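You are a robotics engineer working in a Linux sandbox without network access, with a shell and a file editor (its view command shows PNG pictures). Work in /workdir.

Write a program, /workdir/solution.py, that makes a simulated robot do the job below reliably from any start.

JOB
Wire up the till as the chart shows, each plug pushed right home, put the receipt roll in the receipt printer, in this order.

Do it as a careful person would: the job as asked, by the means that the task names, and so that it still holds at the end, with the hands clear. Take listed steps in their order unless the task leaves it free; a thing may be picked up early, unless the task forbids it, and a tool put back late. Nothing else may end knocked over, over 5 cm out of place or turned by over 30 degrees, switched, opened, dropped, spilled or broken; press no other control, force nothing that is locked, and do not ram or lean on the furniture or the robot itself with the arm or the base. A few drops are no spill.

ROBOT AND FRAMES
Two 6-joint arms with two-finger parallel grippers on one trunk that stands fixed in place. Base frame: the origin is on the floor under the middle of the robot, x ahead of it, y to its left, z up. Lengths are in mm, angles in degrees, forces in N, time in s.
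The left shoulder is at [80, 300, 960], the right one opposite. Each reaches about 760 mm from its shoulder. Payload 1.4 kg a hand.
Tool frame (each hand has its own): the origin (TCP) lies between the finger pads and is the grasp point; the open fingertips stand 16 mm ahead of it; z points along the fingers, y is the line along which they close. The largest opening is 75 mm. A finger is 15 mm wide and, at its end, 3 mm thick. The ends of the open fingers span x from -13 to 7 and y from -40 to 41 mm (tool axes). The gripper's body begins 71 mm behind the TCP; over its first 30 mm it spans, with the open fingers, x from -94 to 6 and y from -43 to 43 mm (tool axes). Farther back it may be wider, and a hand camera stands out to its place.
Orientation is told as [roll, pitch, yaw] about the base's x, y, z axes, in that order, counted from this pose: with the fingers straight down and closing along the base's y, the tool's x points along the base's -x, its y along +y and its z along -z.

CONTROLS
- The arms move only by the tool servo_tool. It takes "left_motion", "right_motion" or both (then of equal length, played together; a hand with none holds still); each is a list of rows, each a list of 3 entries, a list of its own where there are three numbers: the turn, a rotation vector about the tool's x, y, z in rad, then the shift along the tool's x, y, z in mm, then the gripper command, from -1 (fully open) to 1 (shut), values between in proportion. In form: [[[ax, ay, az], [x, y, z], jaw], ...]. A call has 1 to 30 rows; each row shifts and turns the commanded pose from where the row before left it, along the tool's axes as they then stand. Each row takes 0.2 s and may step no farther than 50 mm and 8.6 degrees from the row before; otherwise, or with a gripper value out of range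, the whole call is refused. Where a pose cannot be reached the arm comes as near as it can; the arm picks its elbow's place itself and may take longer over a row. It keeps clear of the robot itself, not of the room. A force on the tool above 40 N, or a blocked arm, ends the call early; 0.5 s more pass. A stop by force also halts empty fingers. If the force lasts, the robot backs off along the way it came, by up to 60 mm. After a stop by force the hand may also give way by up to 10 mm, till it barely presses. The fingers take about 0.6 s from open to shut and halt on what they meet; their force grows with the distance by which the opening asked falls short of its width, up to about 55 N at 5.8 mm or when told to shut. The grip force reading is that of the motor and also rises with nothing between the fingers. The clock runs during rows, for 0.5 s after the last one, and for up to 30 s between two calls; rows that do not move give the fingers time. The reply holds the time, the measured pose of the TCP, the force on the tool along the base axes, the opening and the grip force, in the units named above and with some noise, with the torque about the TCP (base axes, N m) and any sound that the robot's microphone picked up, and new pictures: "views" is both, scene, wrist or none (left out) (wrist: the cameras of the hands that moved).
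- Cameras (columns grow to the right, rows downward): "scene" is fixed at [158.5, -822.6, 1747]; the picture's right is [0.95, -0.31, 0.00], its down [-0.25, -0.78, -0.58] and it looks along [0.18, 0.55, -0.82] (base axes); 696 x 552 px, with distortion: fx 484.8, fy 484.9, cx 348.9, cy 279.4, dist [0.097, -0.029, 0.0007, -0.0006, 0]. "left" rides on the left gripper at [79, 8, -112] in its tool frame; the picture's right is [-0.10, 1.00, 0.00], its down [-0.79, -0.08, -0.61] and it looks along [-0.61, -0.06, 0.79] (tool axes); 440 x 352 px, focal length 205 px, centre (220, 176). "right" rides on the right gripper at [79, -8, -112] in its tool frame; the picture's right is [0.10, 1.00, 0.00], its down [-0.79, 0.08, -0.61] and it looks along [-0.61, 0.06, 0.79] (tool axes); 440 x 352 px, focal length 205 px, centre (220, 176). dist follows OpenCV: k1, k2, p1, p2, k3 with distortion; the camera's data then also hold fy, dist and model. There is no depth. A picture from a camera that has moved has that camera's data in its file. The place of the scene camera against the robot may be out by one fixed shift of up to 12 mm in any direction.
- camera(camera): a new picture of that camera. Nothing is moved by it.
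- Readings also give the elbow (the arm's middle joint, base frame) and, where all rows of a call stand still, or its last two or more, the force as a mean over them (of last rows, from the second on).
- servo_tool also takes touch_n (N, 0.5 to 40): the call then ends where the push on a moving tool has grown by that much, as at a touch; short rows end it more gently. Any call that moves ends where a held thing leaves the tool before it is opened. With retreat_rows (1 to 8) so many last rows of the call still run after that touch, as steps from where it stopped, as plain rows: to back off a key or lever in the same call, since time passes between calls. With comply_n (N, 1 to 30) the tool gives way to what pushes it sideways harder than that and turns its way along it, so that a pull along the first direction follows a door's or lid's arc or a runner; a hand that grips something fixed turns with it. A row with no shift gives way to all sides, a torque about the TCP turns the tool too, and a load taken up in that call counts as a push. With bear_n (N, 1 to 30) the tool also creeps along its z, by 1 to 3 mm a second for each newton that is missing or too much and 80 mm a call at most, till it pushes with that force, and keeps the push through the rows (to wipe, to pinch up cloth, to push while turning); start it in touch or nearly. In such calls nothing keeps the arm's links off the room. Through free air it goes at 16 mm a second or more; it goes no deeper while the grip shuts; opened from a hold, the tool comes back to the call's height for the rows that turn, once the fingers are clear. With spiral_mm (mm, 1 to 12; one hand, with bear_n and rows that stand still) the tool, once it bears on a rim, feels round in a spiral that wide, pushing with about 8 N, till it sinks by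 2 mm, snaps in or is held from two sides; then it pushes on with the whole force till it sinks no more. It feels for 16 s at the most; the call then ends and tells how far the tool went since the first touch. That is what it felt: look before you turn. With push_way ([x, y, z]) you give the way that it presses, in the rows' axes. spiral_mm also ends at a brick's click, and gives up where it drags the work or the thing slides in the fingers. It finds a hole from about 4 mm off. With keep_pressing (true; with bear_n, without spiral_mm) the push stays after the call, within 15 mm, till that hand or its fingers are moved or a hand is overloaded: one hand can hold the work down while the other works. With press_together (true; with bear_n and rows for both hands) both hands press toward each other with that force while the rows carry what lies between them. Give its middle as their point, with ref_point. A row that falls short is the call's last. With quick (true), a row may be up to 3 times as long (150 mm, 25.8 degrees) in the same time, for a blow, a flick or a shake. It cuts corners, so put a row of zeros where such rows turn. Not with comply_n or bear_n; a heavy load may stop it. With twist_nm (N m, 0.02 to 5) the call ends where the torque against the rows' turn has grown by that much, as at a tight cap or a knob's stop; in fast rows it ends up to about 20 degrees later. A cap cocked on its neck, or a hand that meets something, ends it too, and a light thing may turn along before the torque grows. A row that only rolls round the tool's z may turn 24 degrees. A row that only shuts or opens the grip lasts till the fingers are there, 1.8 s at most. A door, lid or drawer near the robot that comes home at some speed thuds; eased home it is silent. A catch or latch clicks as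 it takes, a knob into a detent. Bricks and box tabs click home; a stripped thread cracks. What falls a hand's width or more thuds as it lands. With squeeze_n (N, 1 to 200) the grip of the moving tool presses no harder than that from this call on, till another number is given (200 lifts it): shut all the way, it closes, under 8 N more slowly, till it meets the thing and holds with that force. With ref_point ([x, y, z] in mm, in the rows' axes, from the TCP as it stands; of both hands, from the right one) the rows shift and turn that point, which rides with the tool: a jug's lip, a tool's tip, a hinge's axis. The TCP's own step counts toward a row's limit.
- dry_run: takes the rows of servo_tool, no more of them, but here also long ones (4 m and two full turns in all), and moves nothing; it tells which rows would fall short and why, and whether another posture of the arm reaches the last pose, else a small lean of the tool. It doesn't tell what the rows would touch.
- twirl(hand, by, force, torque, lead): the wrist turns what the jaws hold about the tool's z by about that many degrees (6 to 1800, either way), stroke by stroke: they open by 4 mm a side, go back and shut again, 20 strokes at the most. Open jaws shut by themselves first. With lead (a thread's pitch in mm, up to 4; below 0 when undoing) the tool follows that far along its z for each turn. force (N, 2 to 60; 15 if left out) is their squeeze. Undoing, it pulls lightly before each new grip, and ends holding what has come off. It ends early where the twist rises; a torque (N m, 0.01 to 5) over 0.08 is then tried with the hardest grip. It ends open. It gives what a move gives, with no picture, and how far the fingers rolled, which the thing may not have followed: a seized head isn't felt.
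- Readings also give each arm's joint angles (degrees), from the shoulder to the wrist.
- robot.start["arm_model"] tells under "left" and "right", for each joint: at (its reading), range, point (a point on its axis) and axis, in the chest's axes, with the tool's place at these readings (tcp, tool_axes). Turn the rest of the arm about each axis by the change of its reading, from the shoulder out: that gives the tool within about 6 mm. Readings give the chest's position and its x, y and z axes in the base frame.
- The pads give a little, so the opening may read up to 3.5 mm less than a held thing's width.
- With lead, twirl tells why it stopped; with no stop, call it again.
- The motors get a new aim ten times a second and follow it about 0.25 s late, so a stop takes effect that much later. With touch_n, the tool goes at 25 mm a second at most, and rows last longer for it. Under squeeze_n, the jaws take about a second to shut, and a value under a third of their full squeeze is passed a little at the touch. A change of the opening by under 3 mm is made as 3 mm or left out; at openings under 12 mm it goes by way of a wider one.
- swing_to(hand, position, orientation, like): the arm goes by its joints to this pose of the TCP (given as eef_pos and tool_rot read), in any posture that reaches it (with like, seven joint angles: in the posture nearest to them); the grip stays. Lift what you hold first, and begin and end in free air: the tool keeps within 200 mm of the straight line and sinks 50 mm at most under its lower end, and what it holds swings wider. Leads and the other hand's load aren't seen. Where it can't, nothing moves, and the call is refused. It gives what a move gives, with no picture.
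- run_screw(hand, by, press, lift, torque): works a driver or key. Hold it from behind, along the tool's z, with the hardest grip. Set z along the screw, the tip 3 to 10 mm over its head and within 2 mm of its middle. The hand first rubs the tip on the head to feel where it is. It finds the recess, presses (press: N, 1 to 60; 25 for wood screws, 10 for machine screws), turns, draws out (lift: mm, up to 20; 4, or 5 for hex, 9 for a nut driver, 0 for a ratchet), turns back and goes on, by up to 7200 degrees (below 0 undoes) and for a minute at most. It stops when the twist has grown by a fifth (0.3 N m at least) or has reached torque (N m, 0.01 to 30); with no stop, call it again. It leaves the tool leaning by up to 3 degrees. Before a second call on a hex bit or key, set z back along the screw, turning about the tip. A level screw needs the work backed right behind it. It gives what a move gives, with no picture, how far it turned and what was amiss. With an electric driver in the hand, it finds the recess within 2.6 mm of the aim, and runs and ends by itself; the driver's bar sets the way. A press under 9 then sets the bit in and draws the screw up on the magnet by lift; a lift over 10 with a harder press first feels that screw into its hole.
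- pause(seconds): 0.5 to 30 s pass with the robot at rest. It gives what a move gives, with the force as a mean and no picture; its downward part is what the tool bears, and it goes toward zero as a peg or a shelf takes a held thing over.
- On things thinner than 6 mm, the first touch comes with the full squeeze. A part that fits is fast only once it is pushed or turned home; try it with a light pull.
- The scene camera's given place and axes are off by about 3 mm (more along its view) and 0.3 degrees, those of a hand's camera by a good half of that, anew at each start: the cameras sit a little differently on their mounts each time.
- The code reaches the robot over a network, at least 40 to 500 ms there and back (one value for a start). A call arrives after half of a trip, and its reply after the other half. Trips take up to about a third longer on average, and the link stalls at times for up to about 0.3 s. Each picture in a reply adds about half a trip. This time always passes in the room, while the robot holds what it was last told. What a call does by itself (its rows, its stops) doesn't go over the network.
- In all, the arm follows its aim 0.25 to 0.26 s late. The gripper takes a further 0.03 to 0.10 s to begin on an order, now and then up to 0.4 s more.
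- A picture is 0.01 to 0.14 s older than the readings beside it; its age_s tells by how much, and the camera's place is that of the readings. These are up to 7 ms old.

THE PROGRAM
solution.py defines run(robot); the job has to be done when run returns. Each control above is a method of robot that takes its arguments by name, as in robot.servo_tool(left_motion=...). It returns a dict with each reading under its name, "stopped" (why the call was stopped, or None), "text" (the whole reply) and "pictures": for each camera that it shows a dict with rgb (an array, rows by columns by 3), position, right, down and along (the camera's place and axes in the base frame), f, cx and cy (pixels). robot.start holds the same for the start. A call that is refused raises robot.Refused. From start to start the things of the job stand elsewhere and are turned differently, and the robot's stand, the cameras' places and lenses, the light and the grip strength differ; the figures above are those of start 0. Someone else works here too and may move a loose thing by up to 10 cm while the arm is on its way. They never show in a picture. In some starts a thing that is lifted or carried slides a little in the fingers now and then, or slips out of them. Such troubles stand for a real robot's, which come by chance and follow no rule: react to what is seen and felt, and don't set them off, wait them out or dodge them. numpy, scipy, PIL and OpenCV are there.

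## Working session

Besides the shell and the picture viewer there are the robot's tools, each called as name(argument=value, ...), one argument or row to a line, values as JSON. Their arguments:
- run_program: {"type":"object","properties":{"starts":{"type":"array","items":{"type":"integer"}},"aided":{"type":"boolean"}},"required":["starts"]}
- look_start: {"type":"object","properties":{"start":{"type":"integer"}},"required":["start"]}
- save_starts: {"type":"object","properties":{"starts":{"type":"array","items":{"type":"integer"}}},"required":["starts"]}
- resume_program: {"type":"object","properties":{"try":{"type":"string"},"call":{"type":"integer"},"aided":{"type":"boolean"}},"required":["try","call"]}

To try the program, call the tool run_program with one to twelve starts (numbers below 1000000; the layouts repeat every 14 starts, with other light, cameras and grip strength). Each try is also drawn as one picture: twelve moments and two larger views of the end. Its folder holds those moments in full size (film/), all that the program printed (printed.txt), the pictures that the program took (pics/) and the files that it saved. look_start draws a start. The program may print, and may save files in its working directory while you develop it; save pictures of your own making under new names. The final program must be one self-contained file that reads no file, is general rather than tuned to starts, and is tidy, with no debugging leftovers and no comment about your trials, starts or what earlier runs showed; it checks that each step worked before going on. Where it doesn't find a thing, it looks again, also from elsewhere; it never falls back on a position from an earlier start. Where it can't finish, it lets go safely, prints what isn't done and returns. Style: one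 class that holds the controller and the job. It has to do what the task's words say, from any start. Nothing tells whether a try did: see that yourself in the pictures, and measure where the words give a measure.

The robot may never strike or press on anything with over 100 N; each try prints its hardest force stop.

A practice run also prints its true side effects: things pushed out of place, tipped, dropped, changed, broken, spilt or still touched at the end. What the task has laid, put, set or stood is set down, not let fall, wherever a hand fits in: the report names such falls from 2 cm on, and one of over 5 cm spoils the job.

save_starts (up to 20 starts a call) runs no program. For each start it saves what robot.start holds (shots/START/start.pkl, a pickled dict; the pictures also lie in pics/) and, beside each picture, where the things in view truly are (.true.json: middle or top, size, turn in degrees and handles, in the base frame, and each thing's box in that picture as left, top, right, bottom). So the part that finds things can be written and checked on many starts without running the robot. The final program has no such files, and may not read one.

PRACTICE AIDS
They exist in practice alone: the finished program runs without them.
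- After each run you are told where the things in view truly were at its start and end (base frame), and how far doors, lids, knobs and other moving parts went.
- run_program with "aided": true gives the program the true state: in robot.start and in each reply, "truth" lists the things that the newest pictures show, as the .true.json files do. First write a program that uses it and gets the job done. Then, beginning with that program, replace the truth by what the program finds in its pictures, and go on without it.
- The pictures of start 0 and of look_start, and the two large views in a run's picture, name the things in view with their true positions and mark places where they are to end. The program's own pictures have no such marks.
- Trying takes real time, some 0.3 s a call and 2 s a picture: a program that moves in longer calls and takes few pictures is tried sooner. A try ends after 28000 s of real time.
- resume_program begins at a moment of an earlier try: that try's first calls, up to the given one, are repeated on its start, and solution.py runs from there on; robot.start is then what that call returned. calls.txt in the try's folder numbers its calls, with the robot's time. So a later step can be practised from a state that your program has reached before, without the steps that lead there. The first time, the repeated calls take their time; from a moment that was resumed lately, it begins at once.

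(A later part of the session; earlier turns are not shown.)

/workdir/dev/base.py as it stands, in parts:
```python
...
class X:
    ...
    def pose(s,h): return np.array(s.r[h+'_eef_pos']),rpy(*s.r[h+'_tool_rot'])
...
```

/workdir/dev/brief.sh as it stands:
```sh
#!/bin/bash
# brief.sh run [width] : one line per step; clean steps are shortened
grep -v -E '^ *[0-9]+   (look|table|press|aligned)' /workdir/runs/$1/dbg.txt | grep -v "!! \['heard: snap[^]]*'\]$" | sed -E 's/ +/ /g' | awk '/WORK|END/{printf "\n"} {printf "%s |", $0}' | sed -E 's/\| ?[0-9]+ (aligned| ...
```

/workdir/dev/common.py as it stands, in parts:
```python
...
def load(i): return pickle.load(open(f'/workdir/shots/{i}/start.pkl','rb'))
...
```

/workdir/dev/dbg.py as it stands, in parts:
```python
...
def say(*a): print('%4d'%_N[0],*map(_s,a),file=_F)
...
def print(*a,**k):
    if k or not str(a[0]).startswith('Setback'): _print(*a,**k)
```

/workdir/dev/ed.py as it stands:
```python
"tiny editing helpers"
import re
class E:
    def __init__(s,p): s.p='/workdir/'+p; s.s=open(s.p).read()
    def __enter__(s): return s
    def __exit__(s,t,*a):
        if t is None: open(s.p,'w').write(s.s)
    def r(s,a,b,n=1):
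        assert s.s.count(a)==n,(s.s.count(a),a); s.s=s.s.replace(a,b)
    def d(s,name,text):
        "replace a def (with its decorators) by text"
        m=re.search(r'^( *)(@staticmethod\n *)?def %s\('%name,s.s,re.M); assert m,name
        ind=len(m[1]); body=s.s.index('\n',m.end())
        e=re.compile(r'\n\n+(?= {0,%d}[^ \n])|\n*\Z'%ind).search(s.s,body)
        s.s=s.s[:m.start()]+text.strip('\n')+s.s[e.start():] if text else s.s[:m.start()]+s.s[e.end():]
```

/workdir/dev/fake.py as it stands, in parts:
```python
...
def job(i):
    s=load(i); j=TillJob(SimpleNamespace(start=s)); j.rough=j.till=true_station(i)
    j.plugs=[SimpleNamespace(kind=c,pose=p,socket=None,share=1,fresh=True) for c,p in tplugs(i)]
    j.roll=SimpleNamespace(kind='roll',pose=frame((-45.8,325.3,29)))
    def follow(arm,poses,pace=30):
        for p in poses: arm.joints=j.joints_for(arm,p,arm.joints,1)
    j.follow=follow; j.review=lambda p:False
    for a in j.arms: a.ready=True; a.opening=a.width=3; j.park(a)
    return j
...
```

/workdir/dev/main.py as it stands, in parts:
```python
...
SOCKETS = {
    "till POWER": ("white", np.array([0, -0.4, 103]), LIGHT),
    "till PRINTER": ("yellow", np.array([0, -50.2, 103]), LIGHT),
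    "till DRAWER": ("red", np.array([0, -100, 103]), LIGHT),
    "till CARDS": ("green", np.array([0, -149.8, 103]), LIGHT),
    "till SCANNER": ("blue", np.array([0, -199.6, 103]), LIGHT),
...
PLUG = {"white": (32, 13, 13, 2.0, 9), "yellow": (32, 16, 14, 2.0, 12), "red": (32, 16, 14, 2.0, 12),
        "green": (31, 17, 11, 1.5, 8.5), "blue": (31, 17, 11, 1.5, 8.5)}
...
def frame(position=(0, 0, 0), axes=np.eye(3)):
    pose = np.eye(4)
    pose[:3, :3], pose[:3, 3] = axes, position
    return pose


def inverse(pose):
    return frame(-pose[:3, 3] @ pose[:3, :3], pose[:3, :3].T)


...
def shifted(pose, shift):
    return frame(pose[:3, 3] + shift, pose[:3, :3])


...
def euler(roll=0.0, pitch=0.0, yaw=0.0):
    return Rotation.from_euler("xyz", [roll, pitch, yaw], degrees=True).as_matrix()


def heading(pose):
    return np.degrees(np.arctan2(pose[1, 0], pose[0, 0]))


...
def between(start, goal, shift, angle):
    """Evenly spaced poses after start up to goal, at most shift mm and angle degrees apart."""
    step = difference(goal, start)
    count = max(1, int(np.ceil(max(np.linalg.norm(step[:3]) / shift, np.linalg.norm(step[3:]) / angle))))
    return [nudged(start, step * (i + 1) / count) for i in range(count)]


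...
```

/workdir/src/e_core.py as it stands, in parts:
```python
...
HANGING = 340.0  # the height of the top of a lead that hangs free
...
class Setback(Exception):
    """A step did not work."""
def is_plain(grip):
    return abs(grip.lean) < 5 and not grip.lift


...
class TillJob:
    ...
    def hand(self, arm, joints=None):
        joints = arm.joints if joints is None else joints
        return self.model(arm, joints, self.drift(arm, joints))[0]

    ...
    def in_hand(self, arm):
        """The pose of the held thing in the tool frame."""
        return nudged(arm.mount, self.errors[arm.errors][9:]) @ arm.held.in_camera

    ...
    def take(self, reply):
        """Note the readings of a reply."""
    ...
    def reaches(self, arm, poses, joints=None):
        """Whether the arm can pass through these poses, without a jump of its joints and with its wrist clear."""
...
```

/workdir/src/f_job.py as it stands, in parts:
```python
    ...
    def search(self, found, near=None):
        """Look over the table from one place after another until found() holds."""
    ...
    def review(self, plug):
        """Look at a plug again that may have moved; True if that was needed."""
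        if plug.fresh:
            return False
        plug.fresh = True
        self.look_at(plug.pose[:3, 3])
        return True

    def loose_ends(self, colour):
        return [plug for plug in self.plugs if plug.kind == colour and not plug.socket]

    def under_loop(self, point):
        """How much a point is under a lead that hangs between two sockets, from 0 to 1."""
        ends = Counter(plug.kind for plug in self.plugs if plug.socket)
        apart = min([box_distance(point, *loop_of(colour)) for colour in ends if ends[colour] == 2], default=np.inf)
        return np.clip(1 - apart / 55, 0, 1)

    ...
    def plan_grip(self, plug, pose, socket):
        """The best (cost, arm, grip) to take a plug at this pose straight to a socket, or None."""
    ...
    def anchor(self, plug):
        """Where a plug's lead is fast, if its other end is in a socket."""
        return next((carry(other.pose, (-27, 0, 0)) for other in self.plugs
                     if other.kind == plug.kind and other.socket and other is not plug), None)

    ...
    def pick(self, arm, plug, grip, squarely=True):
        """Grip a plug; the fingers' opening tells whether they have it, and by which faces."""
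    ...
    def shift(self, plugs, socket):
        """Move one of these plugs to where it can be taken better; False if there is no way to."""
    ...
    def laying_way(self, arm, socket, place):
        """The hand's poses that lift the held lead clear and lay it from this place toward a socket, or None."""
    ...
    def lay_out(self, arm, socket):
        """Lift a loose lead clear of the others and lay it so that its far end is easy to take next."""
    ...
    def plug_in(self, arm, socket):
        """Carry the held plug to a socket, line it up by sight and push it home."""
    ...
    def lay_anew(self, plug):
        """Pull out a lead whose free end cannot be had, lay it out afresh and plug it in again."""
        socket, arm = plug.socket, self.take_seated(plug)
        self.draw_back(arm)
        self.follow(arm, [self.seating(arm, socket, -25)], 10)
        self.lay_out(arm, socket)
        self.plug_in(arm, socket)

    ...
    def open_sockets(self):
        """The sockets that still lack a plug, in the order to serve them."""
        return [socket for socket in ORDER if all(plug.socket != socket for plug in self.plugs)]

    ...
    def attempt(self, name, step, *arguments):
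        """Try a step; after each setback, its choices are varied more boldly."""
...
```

View /workdir/pics/show.png

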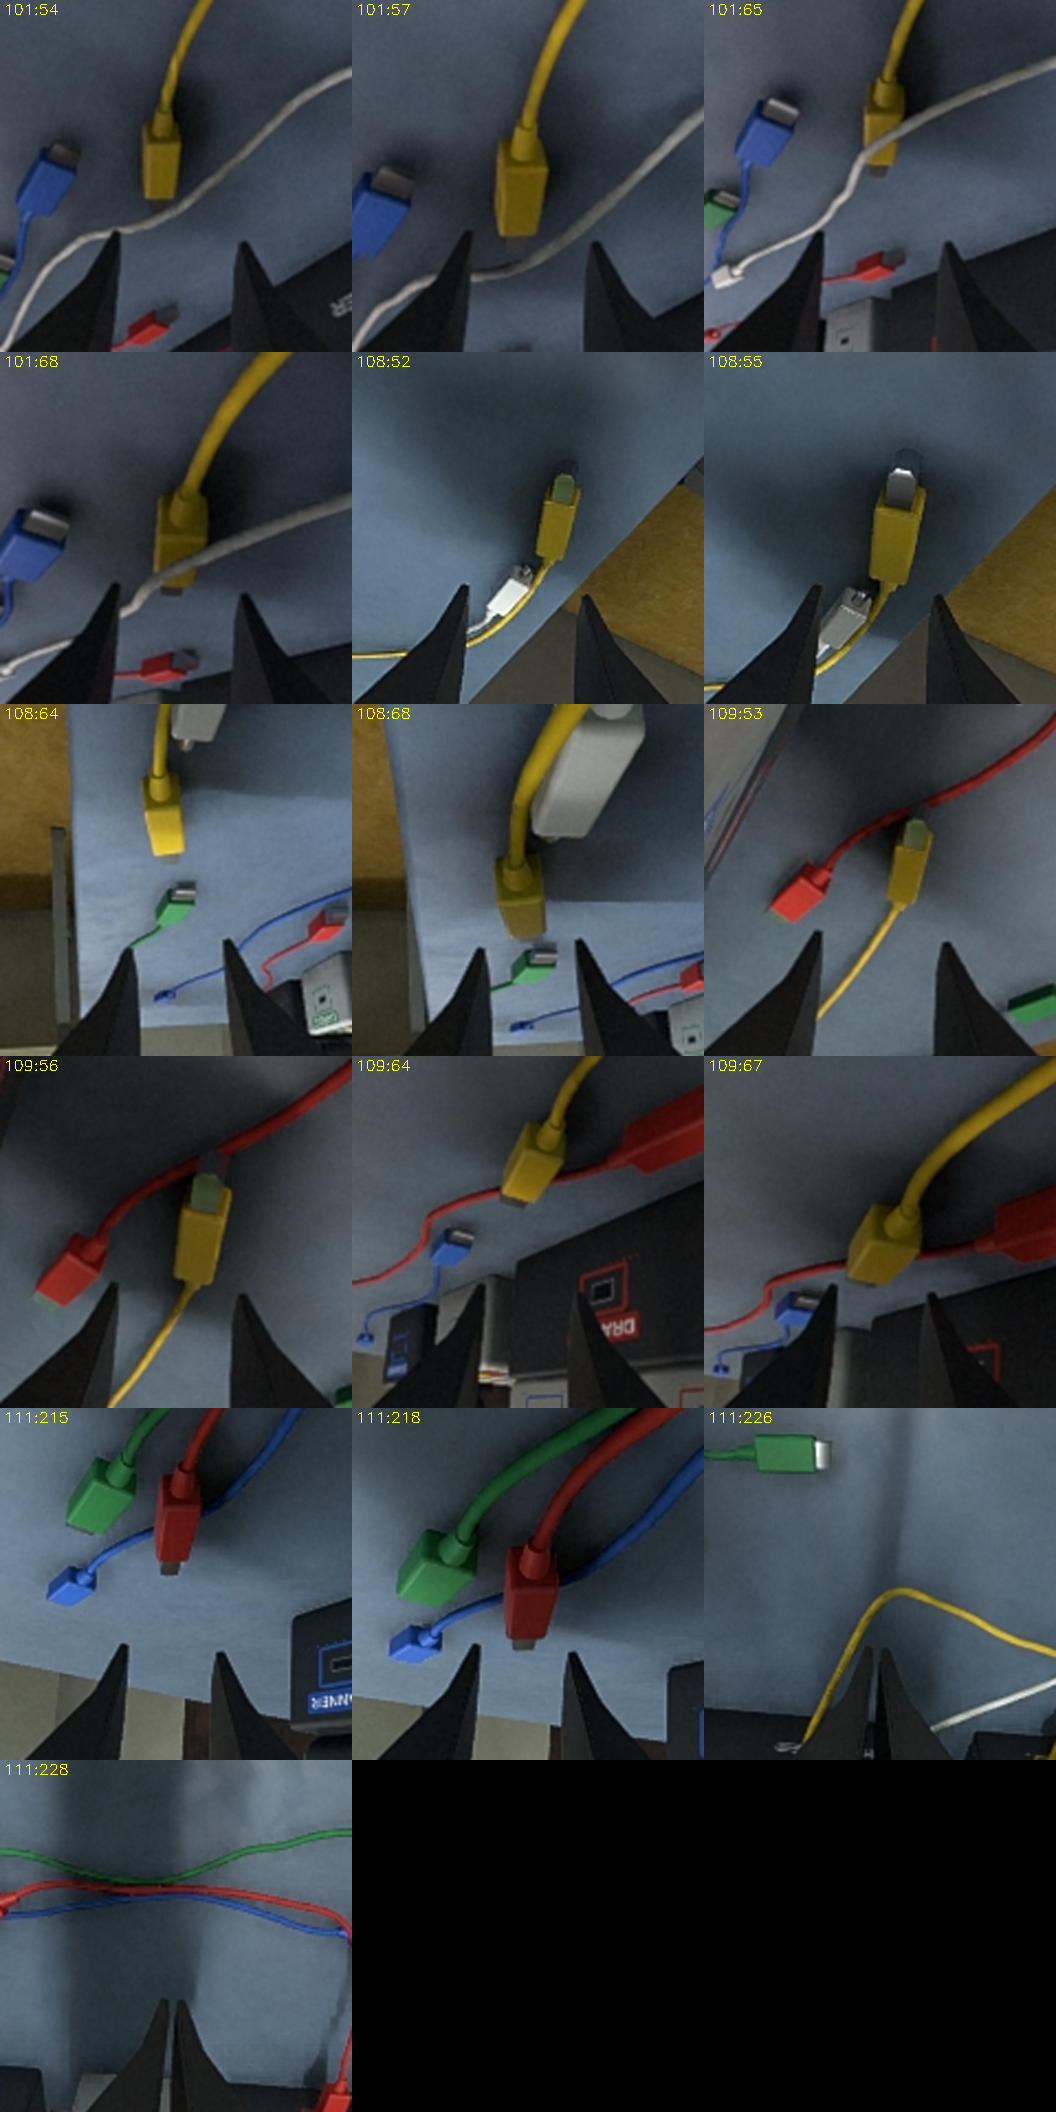

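```bash
cd /workdir/dev; cat > /tmp/p2.py <<'EOF'
import sys; sys.path.insert(0,'/workdir/dev')
from ed import E
with E('src/e_core.py') as e:
    e.r('''            if self.reply["stopped"] or "commanded pose" in self.reply["text"]:
                arm.aim = arm.joints
                break
''','''            if self.reply["stopped"] or "commanded pose" in self.reply["text"] or "out of reach" in self.reply["text"]:
                self.restart_aim(arm)
                break
''')
    e.r('''    def follow(self, arm, poses, pace=30.0):''','''    def restart_aim(self, arm):
        """After a call that ended early, make the arm's aim the pose where it stands."""
        ending = self.reply
        if "commanded pose" not in ending["text"]:
            with suppress(self.robot.Refused):
                self.take(self.robot.swing_to(hand=arm.name, position=ending[arm.name + "_eef_pos"],
                                              orientation=ending[arm.name + "_tool_rot"], like=ending[arm.name + "_joint angles"]))
        arm.aim, self.reply = arm.joints, ending

    def follow(self, arm, poses, pace=30.0):''')
    e.r('''raise Setback(f"the arm was stopped ({self.reply['stopped']})")''','''raise Setback(f"the arm was stopped ({self.reply['stopped'] or 'out of reach'})")''',2)
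    e.r('''        if not rated:
            raise Setback("there is no free way")''','''        if not rated:
            if start[2, 3] < 230 and not arm.held:
                self.follow(arm, [shifted(start, [-15, 0, 40])], 12)
            raise Setback("there is no free way")''')
with E('src/f_job.py') as e:
    e.d('laying_way','''    def laying_way(self, arm, socket, place):
        """The hand's poses that lift the held lead clear and lay it from this place toward a socket, or None.

        A plug that could come to rest on its narrow side is toppled over its broad one, then dragged into line."""
        def holding(x, y, z, yaw, pitch):
            return frame((x, y, z), euler(0, pitch, yaw)) @ frame((72, 0, 0)) @ inverse(self.in_hand(arm))

        hand, (x, y), side = self.hand(arm), place[:2, 3], np.sign(heading(place))
        end, (_, width, height, _, _) = SOCKETS[socket][1][1] + side * 25, PLUG[arm.held.kind]
        for yaw, pitch in product(-side * np.array([45, 20, 0]), (-20, -40)):
            if height < width < 1.3 * height:
                topple = euler(yaw=yaw)[:2, 0] * 65
                foot = np.array([x - 0.4 * topple[0], y + side * 55])
                stops = [(*foot, HANGING), (*foot + topple, 275), (x + 15, y + 0.27 * (end - y), 235)]
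            else:
                stops = [(x, y + side * 20, HANGING), (x, y + 0.27 * (end - y), 250)]
            hands = [shifted(hand, [-10, 0, 100]), holding(min(hand[0, 3], -150), min(hand[1, 3], 290), HANGING, 0, pitch),
                     *(holding(*stop, yaw, pitch) for stop in stops),
                     holding(x, y + 0.65 * (end - y), 165, yaw, pitch / 2), holding(x / 2 - 75, end, 100, yaw, 0)]
            way = [pose for a, b in zip([hand] + hands, hands) for pose in between(a, b, 40, 8)]
            if self.reaches(arm, hands[2:3]) and self.reaches(arm, way, arm.joints):
                clearances = self.clearances(arm, way, arm.width)
                if clearances[:3].min() > -2 and clearances[3:].min() > 12:
                    return hands
''')
    e.d('work_on','''    def advance(self, socket):
        """Bring a loose plug to a socket, or nearer to that; False if none can be had."""
        plans = [(self.plan_grip(plug, plug.pose, socket), plug) for plug in self.loose_ends(SOCKETS[socket][0])]
        plans.sort(key=lambda item: item[0][0] if item[0] else 50 + 40 * self.under_loop(item[1].pose[:3, 3]))
        plan, plug = plans[0]
        if self.review(plug):
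            return True
        if not (plan and (is_plain(plan[2]) or self.boldness)) and self.shift([plug for _, plug in plans], socket):
            self.setbacks[socket] += 0.5
            return True
        if plan:
            _, arm, grip = plan
            self.pick(arm, plug, grip)
            if self.anchor(plug) is None:
                self.lay_out(arm, socket)
            self.plug_in(arm, socket)
        return bool(plan)

    def work_on(self, socket):
        """Take the next step toward having a plug in this socket."""
        colour, place, _ = SOCKETS[socket]
        fast = [plug for plug in self.plugs if plug.kind == colour and plug.socket]
        stuck = fast and self.setbacks[socket] > 5 * (1 + self.setbacks[colour])
        if stuck or not (self.search(lambda: self.loose_ends(colour), place) and self.advance(socket)):
            self.plugs = [plug for plug in self.plugs if plug.socket or plug.kind != colour]
            if not fast:
                raise Setback(f"no {colour} plug is within reach")
            self.setbacks.update([colour, socket])
            self.lay_anew(fast[0])
''')
EOF
python /tmp/p2.py; cat > lay2.py <<'EOF'
def experiment(j):
    j.attempt("till", j.find_till)
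    j.attempt("search", j.search, lambda: len(j.plugs) == len(SOCKETS))
    for so in ("receipt printer","cash drawer"):
        while so in j.open_sockets() and j.setbacks[so]<4:
            j.setbacks[so]+=.1; j.attempt(so,j.work_on,so)
        e=j.loose_ends(SOCKETS[so][0])
        if e: j.attempt('x',j.look_at,e[0].pose[:3,3])
        for t in j.robot._r.camera(camera='scene')['truth']:
            if t.get('name','').startswith(SOCKETS[so][0]+' plug'): say('TRUTH',t)
    for a in j.arms: j.attempt('park',j.park,a)
EOF
cd ..; cat build.sh; ./build.sh lay2.py; cd dev; OMP_NUM_THREADS=1 timeout 500 python fake.py 0 3 5 12
```

```text
#!/bin/bash
# build.sh [extra dev file]: src/*.py -> dev/main.py ; solution.py = main + dbg + extra ; "final" = main only
cd /workdir; cat src/*.py > dev/main.py
if [ "$1" = final ]; then cp dev/main.py solution.py; else cat dev/main.py dev/dbg.py dev/$1 > solution.py; fi
python -m py_compile solution.pyTraceback (most recent call last):
  File "/workdir/dev/main.py", line 911, in drive
    self.take(self.robot.servo_tool(**{arm.name + "_motion": rows[first:first + 30]}, **options))
              ^^^^^^^^^^^^^^^^^^^^^
AttributeError: 'types.SimpleNamespace' object has no attribute 'servo_tool'

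During handling of the above exception, another exception occurred:

Traceback (most recent call last):
  File "/workdir/dev/fake.py", line 27, in <module>
    if so in j.open_sockets() and j.loose_ends(SOCKETS[so][0]): j.work_on(so)
                                                                ~~~~~~~~~^^^^
  File "/workdir/dev/main.py", line 1576, in work_on
    if stuck or not (self.search(lambda: self.loose_ends(colour), place) and self.advance(socket)):
                                                                             ~~~~~~~~~~~~^^^^^^^^
  File "/workdir/dev/main.py", line 1567, in advance
    self.lay_out(arm, socket)
    ~~~~~~~~~~~~^^^^^^^^^^^^^
  File "/workdir/dev/main.py", line 1431, in lay_out
    self.drive(arm, [], still=12)  # the lead stops swinging
    ~~~~~~~~~~^^^^^^^^^^^^^^^^^^^
  File "/workdir/dev/main.py", line 912, in drive
    except self.robot.Refused as refusal:
           ^^^^^^^^^^^^^^^^^^
AttributeError: 'types.SimpleNamespace' object has no attribute 'Refused'
```

```bash
cd /workdir/dev; sed -i 's/j.follow=follow; j.review/j.follow=follow; j.drive=lambda *a,**k:True; j.review/' fake.py; OMP_NUM_THREADS=1 timeout 500 python fake.py 0 3 5 12; python -c "
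import pickle
L=pickle.load(open('/workdir/runs/016_start5/log.pkl','rb')); print(L[0][2]['truth'][:3])"
```

```text
0 31 l(t35 l18 s0 ) SHIFT l >-175,309 r(t48.5 ) | l(k-12 s1 ) >-175,6 l(k12 ) | r(t48.5 s-7 ) >-135,-411 r | r >-135,-556 r | r(t0 l18 r12 s0 ) SHIFT r(k12 s-7 ) >-155,-655 r |
3 17 l(k-12 ) >-135,-121 l | l(k-12 ) >-175,6 l(k12 ) | r(t35 l-18 s0 ) SHIFT r(t48.5 k-12 s-7 ) >-135,-411 r | r >-135,-556 r | r(k12 s-7 ) >-135,-666 r |
5 35 l >-175,-49 l(t48.5 ) | r(k-12 ) >-175,6 l(k12 ) | r(t48.5 k12 s-7 ) >-135,-411 r | r >-135,-556 r | r(k12 s-7 ) >-135,-666 r |
12 19 l(t35 k-12 ) >-135,-121 l | l(k-12 ) >-175,6 l(k12 ) | r(t48.5 s-7 ) >-135,-411 r | r >-135,-556 r | r(t0 s0 ) SHIFT r(k12 s-7 ) >-135,-666 r |
[{'name': 'white lead', 'centre': [315.0, 7.0, 743.0], 'corners': [[312.0, 157.0, 746.0], [312.0, 157.0, 746.0], [318.0, -143.0, 746.0], [318.0, -143.0, 746.0]], 'top_z': 746.0}, {'name': 'white plug', 'centre': [318.0, -167.0, 746.0], 'size': [13.0, 13.0, 52.0], 'yaw': -179.0, 'tilt': 90, 'foot_top_z': [740.0, 753.0]}, {'name': 'white plug', 'centre': [311.0, 181.0, 746.0], 'size': [13.0, 13.0, 52.0], 'yaw': 1.0, 'tilt': 90, 'foot_top_z': [740.0, 753.0]}]
```

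run_program(
  starts=[101,108,109,110,111,104,112,113,114,116],
  aided=true,
)

```text
start 101: the program ran to its end; ended at 272 s after 97 calls; force stops 0; side effects: none; picture: runs/019_start101/film.png
truly, at the start (base frame, mm): white lead middle [395.0, 59.0, 743.0]; white plug middle [404.0, -112.0, 746.0], turned 177.0 degrees; white plug middle [395.0, 229.0, 747.0], turned -9.0 degrees; yellow lead middle [382.0, 196.0, 743.0]; yellow plug middle [390.0, 20.0, 748.0], turned -179.0 degrees; yellow plug middle [357.0, 371.0, 747.0], turned 10.0 degrees; red lead middle [443.0, -370.0, 743.0]; red plug middle [447.0, -195.0, 747.0], turned -1.0 degrees; red plug middle [439.0, -546.0, 747.0], turned 179.0 degrees; green lead middle [310.0, -366.0, 743.0]; green plug middle [325.0, -194.0, 745.0], turned -5.0 degrees; green plug middle [294.0, -539.0, 745.0], turned 175.0 degrees; blue lead middle [350.0, -282.0, 743.0]; blue plug middle [320.0, -110.0, 745.0], turned 5.0 degrees; blue plug middle [350.0, -455.0, 745.0], turned -175.0 degrees; receipt roll middle [450.0, 325.0, 769.0], turned 0.0 degrees
truly, at the end (base frame, mm): white lead middle [320.0, -153.0, 758.0]; white plug middle [463.0, -156.0, 747.0], turned 3.0 degrees; white plug middle [270.0, -29.0, 746.0], turned -23.0 degrees; yellow lead middle [317.0, 125.0, 738.0]; yellow plug middle [231.0, 121.0, 614.0], turned 44.0 degrees; yellow plug middle [481.0, 130.0, 780.0], turned -90.0 degrees; red lead middle [368.0, -56.0, 753.0]; red plug middle [481.0, -160.0, 780.0], turned -90.0 degrees; red plug middle [355.0, 107.0, 747.0], turned -13.0 degrees; green lead middle [310.0, -366.0, 743.0]; green plug middle [326.0, -194.0, 745.0], turned -6.0 degrees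; green plug middle [294.0, -539.0, 745.0], turned 175.0 degrees; blue lead middle [350.0, -282.0, 743.0]; blue plug middle [320.0, -110.0, 745.0], turned 6.0 degrees; blue plug middle [350.0, -455.0, 745.0], turned -175.0 degrees; receipt roll middle [450.0, 325.0, 769.0], turned 0.0 degrees

start 108: the program ran to its end; ended at 228 s after 80 calls; force stops 0; side effects: none; picture: runs/019_start108/film.png
truly, at the start (base frame, mm): white lead middle [354.0, 120.0, 743.0]; white plug middle [343.0, -53.0, 746.0], turned 177.0 degrees; white plug middle [364.0, 293.0, 746.0], turned -3.0 degrees; yellow lead middle [448.0, 162.0, 743.0]; yellow plug middle [486.0, -9.0, 747.0], turned -168.0 degrees; yellow plug middle [411.0, 333.0, 747.0], turned 12.0 degrees; red lead middle [515.0, -411.0, 743.0]; red plug middle [487.0, -238.0, 747.0], turned 9.0 degrees; red plug middle [544.0, -584.0, 747.0], turned -171.0 degrees; green lead middle [355.0, -384.0, 743.0]; green plug middle [369.0, -211.0, 745.0], turned -5.0 degrees; green plug middle [340.0, -557.0, 745.0], turned 175.0 degrees; blue lead middle [448.0, -309.0, 743.0]; blue plug middle [486.0, -140.0, 745.0], turned -12.0 degrees; blue plug middle [411.0, -478.0, 745.0], turned 168.0 degrees; receipt roll middle [500.0, 275.0, 769.0], turned 0.0 degrees
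truly, at the end (base frame, mm): white lead middle [354.0, 120.0, 743.0]; white plug middle [343.0, -53.0, 746.0], turned 177.0 degrees; white plug middle [364.0, 293.0, 746.0], turned -3.0 degrees; yellow lead middle [407.0, 24.0, 753.0]; yellow plug middle [409.0, -125.0, 747.0], turned -147.0 degrees; yellow plug middle [531.0, 80.0, 780.0], turned -90.0 degrees; red lead middle [410.0, -114.0, 754.0]; red plug middle [531.0, -210.0, 780.0], turned -90.0 degrees; red plug middle [404.0, 42.0, 747.0], turned -23.0 degrees; green lead middle [354.0, -384.0, 743.0]; green plug middle [369.0, -211.0, 745.0], turned -6.0 degrees; green plug middle [340.0, -557.0, 745.0], turned 175.0 degrees; blue lead middle [448.0, -309.0, 743.0]; blue plug middle [486.0, -140.0, 745.0], turned -12.0 degrees; blue plug middle [411.0, -478.0, 745.0], turned 168.0 degrees; receipt roll middle [500.0, 275.0, 769.0], turned 0.0 degrees

start 109: the program ran to its end; ended at 234 s after 83 calls; force stops 0; side effects: none; picture: runs/019_start109/film.png
truly, at the start (base frame, mm): white lead middle [312.0, 176.0, 743.0]; white plug middle [298.0, 2.0, 746.0], turned 175.0 degrees; white plug middle [326.0, 349.0, 746.0], turned -5.0 degrees; yellow lead middle [388.0, 175.0, 743.0]; yellow plug middle [407.0, 0.0, 747.0], turned -174.0 degrees; yellow plug middle [369.0, 349.0, 747.0], turned 6.0 degrees; red lead middle [438.0, -216.0, 743.0]; red plug middle [454.0, -41.0, 747.0], turned -5.0 degrees; red plug middle [422.0, -391.0, 747.0], turned 175.0 degrees; green lead middle [300.0, -246.0, 743.0]; green plug middle [307.0, -73.0, 745.0], turned -2.0 degrees; green plug middle [293.0, -420.0, 745.0], turned 178.0 degrees; blue lead middle [485.0, -363.0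, 743.0]; blue plug middle [451.0, -194.0, 745.0], turned 11.0 degrees; blue plug middle [516.0, -535.0, 745.0], turned -169.0 degrees; receipt roll middle [450.0, 375.0, 769.0], turned 0.0 degrees
truly, at the end (base frame, mm): white lead middle [310.0, 176.0, 743.0]; white plug middle [297.0, 2.0, 746.0], turned 177.0 degrees; white plug middle [326.0, 349.0, 746.0], turned -5.0 degrees; yellow lead middle [369.0, 91.0, 753.0]; yellow plug middle [345.0, -75.0, 747.0], turned -173.0 degrees; yellow plug middle [481.0, 180.0, 780.0], turned -90.0 degrees; red lead middle [367.0, -5.0, 754.0]; red plug middle [344.0, 161.0, 747.0], turned -6.0 degrees; red plug middle [481.0, -110.0, 780.0], turned -90.0 degrees; green lead middle [299.0, -247.0, 743.0]; green plug middle [307.0, -73.0, 745.0], turned -2.0 degrees; green plug middle [293.0, -420.0, 745.0], turned 180.0 degrees; blue lead middle [485.0, -363.0, 743.0]; blue plug middle [451.0, -194.0, 745.0], turned 11.0 degrees; blue plug middle [516.0, -535.0, 745.0], turned -169.0 degrees; receipt roll middle [450.0, 375.0, 769.0], turned 0.0 degrees

start 110: the program ran to its end; ended at 243 s after 90 calls; force stops 0; side effects: none; picture: runs/019_start110/film.png
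truly, at the start (base frame, mm): white lead middle [329.0, 200.0, 743.0]; white plug middle [340.0, 26.0, 746.0], turned -176.0 degrees; white plug middle [318.0, 373.0, 746.0], turned 4.0 degrees; yellow lead middle [440.0, 90.0, 743.0]; yellow plug middle [465.0, -84.0, 747.0], turned -172.0 degrees; yellow plug middle [416.0, 264.0, 747.0], turned 8.0 degrees; red lead middle [378.0, -210.0, 744.0]; red plug middle [402.0, -35.0, 747.0], turned -6.0 degrees; red plug middle [356.0, -385.0, 747.0], turned 176.0 degrees; green lead middle [432.0, -371.0, 744.0]; green plug middle [467.0, -200.0, 745.0], turned -2.0 degrees; green plug middle [375.0, -535.0, 745.0], turned 164.0 degrees; blue lead middle [406.0, -269.0, 743.0]; blue plug middle [365.0, -108.0, 745.0], turned 2.0 degrees; blue plug middle [448.0, -428.0, 745.0], turned -178.0 degrees; receipt roll middle [450.0, 375.0, 769.0], turned 0.0 degrees
truly, at the end (base frame, mm): white lead middle [331.0, 200.0, 743.0]; white plug middle [358.0, 27.0, 746.0], turned -167.0 degrees; white plug middle [318.0, 373.0, 746.0], turned 4.0 degrees; yellow lead middle [318.0, 173.0, 738.0]; yellow plug middle [232.0, 165.0, 616.0], turned 47.0 degrees; yellow plug middle [481.0, 180.0, 780.0], turned -90.0 degrees; red lead middle [392.0, 7.0, 754.0]; red plug middle [396.0, 177.0, 747.0], turned -9.0 degrees; red plug middle [481.0, -110.0, 780.0], turned -90.0 degrees; green lead middle [438.0, -376.0, 744.0]; green plug middle [467.0, -204.0, 745.0], turned 1.0 degrees; green plug middle [375.0, -536.0, 745.0], turned 159.0 degrees; blue lead middle [408.0, -270.0, 743.0]; blue plug middle [365.0, -108.0, 745.0], turned 2.0 degrees; blue plug middle [457.0, -431.0, 745.0], turned -172.0 degrees; receipt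 roll middle [450.0, 375.0, 769.0], turned 0.0 degrees

start 111: the program ran to its end; ended at 281 s after 83 calls; force stops 0; side effects: none; picture: runs/019_start111/film.png
truly, at the start (base frame, mm): white lead middle [317.0, 158.0, 743.0]; white plug middle [302.0, -15.0, 746.0], turned 175.0 degrees; white plug middle [332.0, 331.0, 746.0], turned -5.0 degrees; yellow lead middle [469.0, -22.0, 743.0]; yellow plug middle [468.0, -197.0, 747.0], turned 180.0 degrees; yellow plug middle [470.0, 154.0, 747.0], turned 0.0 degrees; red lead middle [463.0, -409.0, 743.0]; red plug middle [432.0, -237.0, 747.0], turned 10.0 degrees; red plug middle [494.0, -582.0, 747.0], turned -170.0 degrees; green lead middle [329.0, -297.0, 743.0]; green plug middle [313.0, -124.0, 745.0], turned 5.0 degrees; green plug middle [344.0, -469.0, 745.0], turned -175.0 degrees; blue lead middle [368.0, -380.0, 743.0]; blue plug middle [368.0, -207.0, 745.0], turned 0.0 degrees; blue plug middle [368.0, -553.0, 745.0], turned 180.0 degrees; receipt roll middle [450.0, 275.0, 769.0], turned 0.0 degrees
truly, at the end (base frame, mm): white lead middle [317.0, 158.0, 743.0]; white plug middle [302.0, -15.0, 746.0], turned 175.0 degrees; white plug middle [332.0, 331.0, 746.0], turned -5.0 degrees; yellow lead middle [472.0, -22.0, 743.0]; yellow plug middle [468.0, -197.0, 747.0], turned 180.0 degrees; yellow plug middle [485.0, 153.0, 747.0], turned -6.0 degrees; red lead middle [370.0, -98.0, 756.0]; red plug middle [481.0, -210.0, 780.0], turned -90.0 degrees; red plug middle [331.0, 69.0, 748.0], turned 7.0 degrees; green lead middle [329.0, -297.0, 743.0]; green plug middle [313.0, -124.0, 745.0], turned 5.0 degrees; green plug middle [344.0, -469.0, 745.0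], turned -175.0 degrees; blue lead middle [366.0, -380.0, 743.0]; blue plug middle [361.0, -206.0, 745.0], turned 0.0 degrees; blue plug middle [368.0, -553.0, 745.0], turned 180.0 degrees; receipt roll middle [450.0, 275.0, 769.0], turned 0.0 degrees

start 104: the program ran to its end; ended at 570 s after 174 calls; force stops 0; side effects: none; picture: runs/019_start104/film.png
truly, at the start (base frame, mm): white lead middle [414.0, 64.0, 743.0]; white plug middle [434.0, -109.0, 746.0], turned -173.0 degrees; white plug middle [394.0, 236.0, 746.0], turned 7.0 degrees; yellow lead middle [457.0, -13.0, 743.0]; yellow plug middle [456.0, -188.0, 747.0], turned 180.0 degrees; yellow plug middle [459.0, 163.0, 747.0], turned -1.0 degrees; red lead middle [425.0, -375.0, 743.0]; red plug middle [406.0, -202.0, 747.0], turned 5.0 degrees; red plug middle [444.0, -548.0, 747.0], turned -175.0 degrees; green lead middle [350.0, -300.0, 743.0]; green plug middle [353.0, -127.0, 745.0], turned -1.0 degrees; green plug middle [347.0, -474.0, 745.0], turned 179.0 degrees; blue lead middle [416.0, -447.0, 744.0]; blue plug middle [447.0, -276.0, 746.0], turned -12.0 degrees; blue plug middle [403.0, -620.0, 745.0], turned 180.0 degrees; receipt roll middle [450.0, 275.0, 769.0], turned 0.0 degrees
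truly, at the end (base frame, mm): white lead middle [410.0, 63.0, 743.0]; white plug middle [435.0, -108.0, 746.0], turned -173.0 degrees; white plug middle [392.0, 235.0, 746.0], turned 0.0 degrees; yellow lead middle [254.0, 149.0, 663.0]; yellow plug middle [232.0, 155.0, 495.0], turned 147.0 degrees; yellow plug middle [361.0, 138.0, 751.0], turned -87.0 degrees; red lead middle [363.0, -110.0, 755.0]; red plug middle [481.0, -210.0, 780.0], turned -90.0 degrees; red plug middle [349.0, 51.0, 747.0], turned -13.0 degrees; green lead middle [349.0, -300.0, 743.0]; green plug middle [352.0, -126.0, 745.0], turned -1.0 degrees; green plug middle [347.0, -474.0, 745.0], turned 179.0 degrees; blue lead middle [379.0, -395.0, 744.0]; blue plug middle [447.0, -253.0, 745.0], turned -48.0 degrees; blue plug middle [389.0, -564.0, 745.0], turned -168.0 degrees; receipt roll middle [450.0, 275.0, 769.0], turned 0.0 degrees

start 112: the program ran to its end; ended at 298 s after 100 calls; force stops 0; side effects: none; picture: runs/019_start112/film.png
truly, at the start (base frame, mm): white lead middle [470.0, 142.0, 744.0]; white plug middle [459.0, -31.0, 746.0], turned 177.0 degrees; white plug middle [472.0, 316.0, 747.0], turned 1.0 degrees; yellow lead middle [490.0, 69.0, 745.0]; yellow plug middle [512.0, -102.0, 747.0], turned -178.0 degrees; yellow plug middle [442.0, 237.0, 748.0], turned 21.0 degrees; red lead middle [463.0, -346.0, 743.0]; red plug middle [449.0, -171.0, 747.0], turned 4.0 degrees; red plug middle [476.0, -521.0, 747.0], turned -176.0 degrees; green lead middle [369.0, -476.0, 743.0]; green plug middle [369.0, -302.0, 745.0], turned 0.0 degrees; green plug middle [369.0, -649.0, 745.0], turned 180.0 degrees; blue lead middle [521.0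, -382.0, 743.0]; blue plug middle [521.0, -208.0, 745.0], turned 0.0 degrees; blue plug middle [521.0, -555.0, 745.0], turned 180.0 degrees; receipt roll middle [500.0, 225.0, 769.0], turned 0.0 degrees
truly, at the end (base frame, mm): white lead middle [470.0, 142.0, 744.0]; white plug middle [455.0, -31.0, 746.0], turned 172.0 degrees; white plug middle [473.0, 316.0, 747.0], turned 2.0 degrees; yellow lead middle [384.0, 82.0, 751.0]; yellow plug middle [530.0, 30.0, 780.0], turned -90.0 degrees; yellow plug middle [352.0, 216.0, 747.0], turned -17.0 degrees; red lead middle [429.0, -144.0, 753.0]; red plug middle [391.0, 26.0, 748.0], turned 6.0 degrees; red plug middle [531.0, -260.0, 780.0], turned -90.0 degrees; green lead middle [367.0, -475.0, 743.0]; green plug middle [369.0, -302.0, 745.0], turned 0.0 degrees; green plug middle [369.0, -649.0, 745.0], turned -180.0 degrees; blue lead middle [526.0, -387.0, 743.0]; blue plug middle [521.0, -212.0, 745.0], turned 3.0 degrees; blue plug middle [537.0, -562.0, 745.0], turned -172.0 degrees; receipt roll middle [500.0, 225.0, 769.0], turned 0.0 degrees

start 113: the program ran to its end; ended at 293 s after 95 calls; force stops 0; side effects: none; picture: runs/019_start113/film.png
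truly, at the start (base frame, mm): white lead middle [345.0, 136.0, 743.0]; white plug middle [312.0, -35.0, 746.0], turned 169.0 degrees; white plug middle [377.0, 306.0, 746.0], turned -11.0 degrees; yellow lead middle [419.0, 135.0, 744.0]; yellow plug middle [408.0, -43.0, 747.0], turned 173.0 degrees; yellow plug middle [450.0, 305.0, 747.0], turned -7.0 degrees; red lead middle [416.0, -395.0, 743.0]; red plug middle [417.0, -226.0, 747.0], turned -11.0 degrees; red plug middle [426.0, -567.0, 747.0], turned 177.0 degrees; green lead middle [305.0, -370.0, 743.0]; green plug middle [303.0, -197.0, 745.0], turned 1.0 degrees; green plug middle [307.0, -544.0, 745.0], turned -179.0 degrees; blue lead middle [450.0, -496.0, 745.0]; blue plug middle [438.0, -330.0, 746.0], turned -8.0 degrees; blue plug middle [454.0, -661.0, 745.0], turned 167.0 degrees; receipt roll middle [450.0, 225.0, 769.0], turned 0.0 degrees
truly, at the end (base frame, mm): white lead middle [346.0, 136.0, 743.0]; white plug middle [315.0, -35.0, 746.0], turned 168.0 degrees; white plug middle [377.0, 306.0, 746.0], turned -11.0 degrees; yellow lead middle [351.0, -56.0, 753.0]; yellow plug middle [480.0, 30.0, 780.0], turned -90.0 degrees; yellow plug middle [279.0, -210.0, 747.0], turned 174.0 degrees; red lead middle [357.0, -169.0, 756.0]; red plug middle [481.0, -260.0, 780.0], turned -90.0 degrees; red plug middle [363.0, -24.0, 747.0], turned -36.0 degrees; green lead middle [305.0, -370.0, 743.0]; green plug middle [303.0, -197.0, 745.0], turned 1.0 degrees; green plug middle [307.0, -544.0, 745.0], turned -179.0 degrees; blue lead middle [446.0, -494.0, 743.0]; blue plug middle [437.0, -324.0, 745.0], turned -5.0 degrees; blue plug middle [453.0, -663.0, 745.0], turned 174.0 degrees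; receipt roll middle [450.0, 225.0, 769.0], turned 0.0 degrees

start 114: the program ran to its end; ended at 278 s after 99 calls; force stops 0; side effects: none; picture: runs/019_start114/film.png
truly, at the start (base frame, mm): white lead middle [327.0, 206.0, 743.0]; white plug middle [347.0, 33.0, 746.0], turned -173.0 degrees; white plug middle [307.0, 378.0, 746.0], turned 7.0 degrees; yellow lead middle [419.0, 111.0, 743.0]; yellow plug middle [445.0, -62.0, 747.0], turned -171.0 degrees; yellow plug middle [393.0, 285.0, 747.0], turned 8.0 degrees; red lead middle [469.0, -342.0, 743.0]; red plug middle [459.0, -167.0, 747.0], turned 3.0 degrees; red plug middle [479.0, -517.0, 747.0], turned -177.0 degrees; green lead middle [313.0, -277.0, 743.0]; green plug middle [310.0, -103.0, 745.0], turned 1.0 degrees; green plug middle [316.0, -450.0, 745.0], turned -179.0 degrees; blue lead middle [415.0, -340.0, 743.0]; blue plug middle [393.0, -168.0, 745.0], turned 7.0 degrees; blue plug middle [437.0, -512.0, 745.0], turned -173.0 degrees; receipt roll middle [450.0, 325.0, 769.0], turned 0.0 degrees
truly, at the end (base frame, mm): white lead middle [327.0, 206.0, 743.0]; white plug middle [352.0, 33.0, 746.0], turned -172.0 degrees; white plug middle [307.0, 378.0, 746.0], turned 7.0 degrees; yellow lead middle [368.0, 42.0, 753.0]; yellow plug middle [373.0, -119.0, 747.0], turned -152.0 degrees; yellow plug middle [481.0, 130.0, 780.0], turned -90.0 degrees; red lead middle [376.0, -45.0, 759.0]; red plug middle [481.0, -160.0, 780.0], turned -90.0 degrees; red plug middle [358.0, 123.0, 751.0], turned -12.0 degrees; green lead middle [313.0, -277.0, 743.0]; green plug middle [309.0, -103.0, 745.0], turned 1.0 degrees; green plug middle [316.0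, -450.0, 745.0], turned -179.0 degrees; blue lead middle [415.0, -340.0, 743.0]; blue plug middle [395.0, -167.0, 745.0], turned 6.0 degrees; blue plug middle [437.0, -512.0, 745.0], turned -173.0 degrees; receipt roll middle [450.0, 325.0, 769.0], turned 0.0 degrees

start 116: the program ran to its end; ended at 250 s after 85 calls; force stops 0; side effects: none; picture: runs/019_start116/film.png
truly, at the start (base frame, mm): white lead middle [378.0, 143.0, 743.0]; white plug middle [376.0, -31.0, 746.0], turned 179.0 degrees; white plug middle [380.0, 317.0, 746.0], turned -1.0 degrees; yellow lead middle [530.0, 190.0, 743.0]; yellow plug middle [511.0, 13.0, 747.0], turned 178.0 degrees; yellow plug middle [523.0, 363.0, 747.0], turned -2.0 degrees; red lead middle [495.0, -411.0, 743.0]; red plug middle [512.0, -237.0, 747.0], turned -6.0 degrees; red plug middle [478.0, -586.0, 747.0], turned 174.0 degrees; green lead middle [358.0, -284.0, 743.0]; green plug middle [352.0, -110.0, 745.0], turned 2.0 degrees; green plug middle [364.0, -457.0, 745.0], turned -178.0 degrees; blue lead middle [435.0, -314.0, 743.0]; blue plug middle [440.0, -140.0, 745.0], turned -2.0 degrees; blue plug middle [430.0, -487.0, 745.0], turned 178.0 degrees; receipt roll middle [500.0, 275.0, 769.0], turned 0.0 degrees
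truly, at the end (base frame, mm): white lead middle [369.0, 141.0, 743.0]; white plug middle [376.0, -31.0, 746.0], turned 179.0 degrees; white plug middle [335.0, 311.0, 746.0], turned 18.0 degrees; yellow lead middle [408.0, 146.0, 751.0]; yellow plug middle [353.0, 307.0, 747.0], turned 12.0 degrees; yellow plug middle [531.0, 80.0, 780.0], turned -90.0 degrees; red lead middle [443.0, -81.0, 760.0]; red plug middle [397.0, 91.0, 750.0], turned 5.0 degrees; red plug middle [531.0, -210.0, 780.0], turned -90.0 degrees; green lead middle [358.0, -284.0, 743.0]; green plug middle [352.0, -110.0, 745.0], turned 2.0 degrees; green plug middle [364.0, -457.0, 745.0], turned -178.0 degrees; blue lead middle [434.0, -314.0, 743.0]; blue plug middle [440.0, -140.0, 745.0], turned -2.0 degrees; blue plug middle [429.0, -488.0, 745.0], turned 180.0 degrees; receipt roll middle [500.0, 276.0, 769.0], turned -1.0 degrees
```

```bash
cd /workdir; for s in 101 108 109 110 111 104 112 113 114 116; do echo == $s; dev/brief.sh 019_start$s 170 | sed -E 's/[0-9]+ TRUTH.*//' | grep -v '^$' | head -7; done 2>&1 | cut -c1-170; grep -h TRUTH runs/019_start101/dbg.txt | head -2 | cut -c1-200
```

```text
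== 101
 23 printer : l yellow (-138 373 7/100) (t43 l0 k-12 r22 s-3 u0) w15.2 31 LAY (-135 -121 7/-90) 0 HOME 
 52 drawer : r red (-47 -198 6/89) (t35 l-18 k0 r22 s0 u0) w16.2 |
 65 drawer : r red (-76 -227 7/90) (t48.5 l0 k-12 r22 s-7 u0) w15.2 72 LAY (-135 91 7/90) 0 HOME 
 95 END 271.50 real 194 cpu 23 {} |
== 108
 21 printer : l yellow (-132 384 7/102) (t43 l0 k-12 r22 s-3 u0) w15.0 29 LAY (-135 -71 7/-90) 0 HOME 
 49 drawer : r red (-57 -191 6/100) (t48.5 l0 k-12 r22 s-7 u0) w15.0 56 LAY (-135 91 7/90) 0 HOME 
 78 END 228.10 real 181 cpu 28 {} |
== 109
 21 printer : l yellow (-125 298 6/96)  w15.1 29 LAY (-135 -121 7/-90) 0 HOME 
 51 drawer : r red (-73 -440 7/-94) (t48.5 l0 k12 r22 s-7 u0) w14.9 59 LAY (-135 91 7/90) 0 HOME 
 81 END 234.00 real 168 cpu 20 {} |
== 110
 23 printer : l yellow (-78 214 6/96) (t43 l0 k-12 r22 s-3 u0) w15.1 33 LAY (-175 -99 7/-90) 0 48 !! ["left : row 1 (row 1: the arm can't take that pose from this posture
 57 drawer : r red (-138 -433 7/-93) (t48.5 l0 k0 r22 s-7 u0) w15.1 65 LAY (-110 104 7/90) 0 HOME 
 88 END 243.20 real 172 cpu 19 {} |
== 111
 21 SHIFT (-70 204 7/88) 0 |
 21 printer : l yellow (-23 204 6/88) (t20 l18 k180 r12 s0 u4.5) 30 SB the fingers missed |
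 34 printer : r yellow (-26 194 7/90) (t35 l-9 k-12 r12 s-3 u0) 37 SB is not where it was |
 40 printer : r yellow (-26 194 7/90) (t35 l-9 k-12 r12 s-3 u0) 43 SB is not where it was |
 46 printer : r yellow (-26 194 7/90) (t35 l-9 k-12 r12 s-3 u0) 49 SB is not where it was 
 51 drawer : r red (-62 -190 7/100) (t48.5 l0 k-12 r22 s-7 u0) w15.1 59 LAY (-135 91 7/90) 0 HOME 
 81 END 280.40 real 188 cpu 33 {'printer': 4} |
== 104
 21 SHIFT (-70 183 7/89) 0 |
 21 printer : l yellow (-35 213 6/89) (t20 l10 k180 r22 s0 u0) w15.6 |
 35 printer : r yellow (-73 192 7/89)  w15.1 45 LAY (-175 -99 7/-90) 45 M M M 101 SB did not go into the printer socket |
 111 printer : l yellow (-87 205 7/17)P6 (t43 l0 k0 r22 s1 u0) w15.1 119 LAY (-175 -99 7/-90) 0 121 !! ['left : row 2 (row 2: the arm would meet the other arm; short by 3
 132 printer : l yellow (-104 180 7/-179) (t0 l0 k180 r12 s0 u4.5) 133 !! ['heard: thud'] 134 SB lies tipped 
 145 drawer : r red (-88 -153 7/94) (t48.5 l0 k-12 r22 s-7 u0) w15.1 152 LAY (-135 91 7/90) 0 HOME 
 172 END 569.70 real 414 cpu 65 {'printer': 4} |
== 112
 23 SHIFT (-83 0 7/-88) 0 |
 23 printer : r yellow (-33 0 6/-88) (t20 l-18 k180 r22 s0 u0) w16.3 |
 38 printer : l yellow (-84 -9 7/-93)  w14.8 46 LAY (-175 259 7/90) -20 HOME 
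 68 drawer : r red (-68 -419 7/-85) (t48.5 l0 k0 r22 s-7 u0) w15.1 77 LAY (-135 91 7/90) -20 HOME 
 98 END 298.00 real 239 cpu 50 {} |
== 113
 21 SHIFT (-111 62 7/-96) 0 |
 21 printer : r yellow (-86 62 7/-96)R13 (t20 l-10 k180 r22 s0 u4.5) w15.1 |
 34 printer : l yellow (-116 66 7/-93)  w15.1 43 LAY (-175 -49 7/-90) 0 HOME 
 63 drawer : r red (-77 -128 6/79) (t48.5 l0 k-12 r22 s-7 u0) w15.1 70 LAY (-135 91 7/90) -20 86 !! ["right : row 1 (row 1: the arm can't take that pose from this posture
 93 END 293.00 real 226 cpu 41 {} |
== 114
 21 printer : l yellow (-99 284 7/97) (t43 l0 k-12 r22 s-3 u0) w15.0 30 LAY (-135 -121 7/-90) 0 HOME 
 53 drawer : r red (-35 -167 6/92) (t35 l-18 k0 r22 s0 u4.5) w15.3 |
 67 drawer : r red (-66 -135 7/71) (t48.5 l0 k0 r22 s-7 u0) w15.0 74 LAY (-110 104 7/90) 0 HOME 
 97 END 277.90 real 203 cpu 26 {} |
== 116
 1 !! ['head pan, tilt: [-8.8, 58.0]'] 2 !! ['head pan, tilt: [-8.8, 58.0]'] 3 !! ['head pan, tilt: [-8.8, 58.0]'] 4 !! ['head pan, tilt: [-8.8, 58.0]'] 5 !! ['head pan, 
 21 printer : l yellow (-25 411 6/88) (t35 l0 k0 r22 s-7 u0) 22 !! ['head pan, tilt: [-8.8, 58.0]'] 23 !! ['head pan, tilt: [-8.8, 58.0]'] 24 !! ['head pan, tilt: [-8.8, 
 52 drawer : r red (-67 -535 7/-94) (t48.5 l0 k12 r22 s-7 u0) 53 !! ['head pan, tilt: [-8.8, 58.0]'] 54 !! ['head pan, tilt: [-8.8, 58.0]'] 55 !! ['head pan, tilt: [-8.8,
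 83 END 250.10 real 186 cpu 28 {} |
  52 TRUTH {'name': 'yellow plug', 'centre': [231.0, 122.0, 614.0], 'size': [16.0, 14.0, 55.0], 'yaw': 40.0, 'tilt': 8, 'foot_top_z': [585.0, 642.0]}
  52 TRUTH {'name': 'yellow plug', 'centre': [481.0, 130.0, 780.0], 'size': [16.0, 14.0, 55.0], 'yaw': -90.0, 'tilt': 90, 'foot_top_z': [773.0, 787.0]}
```

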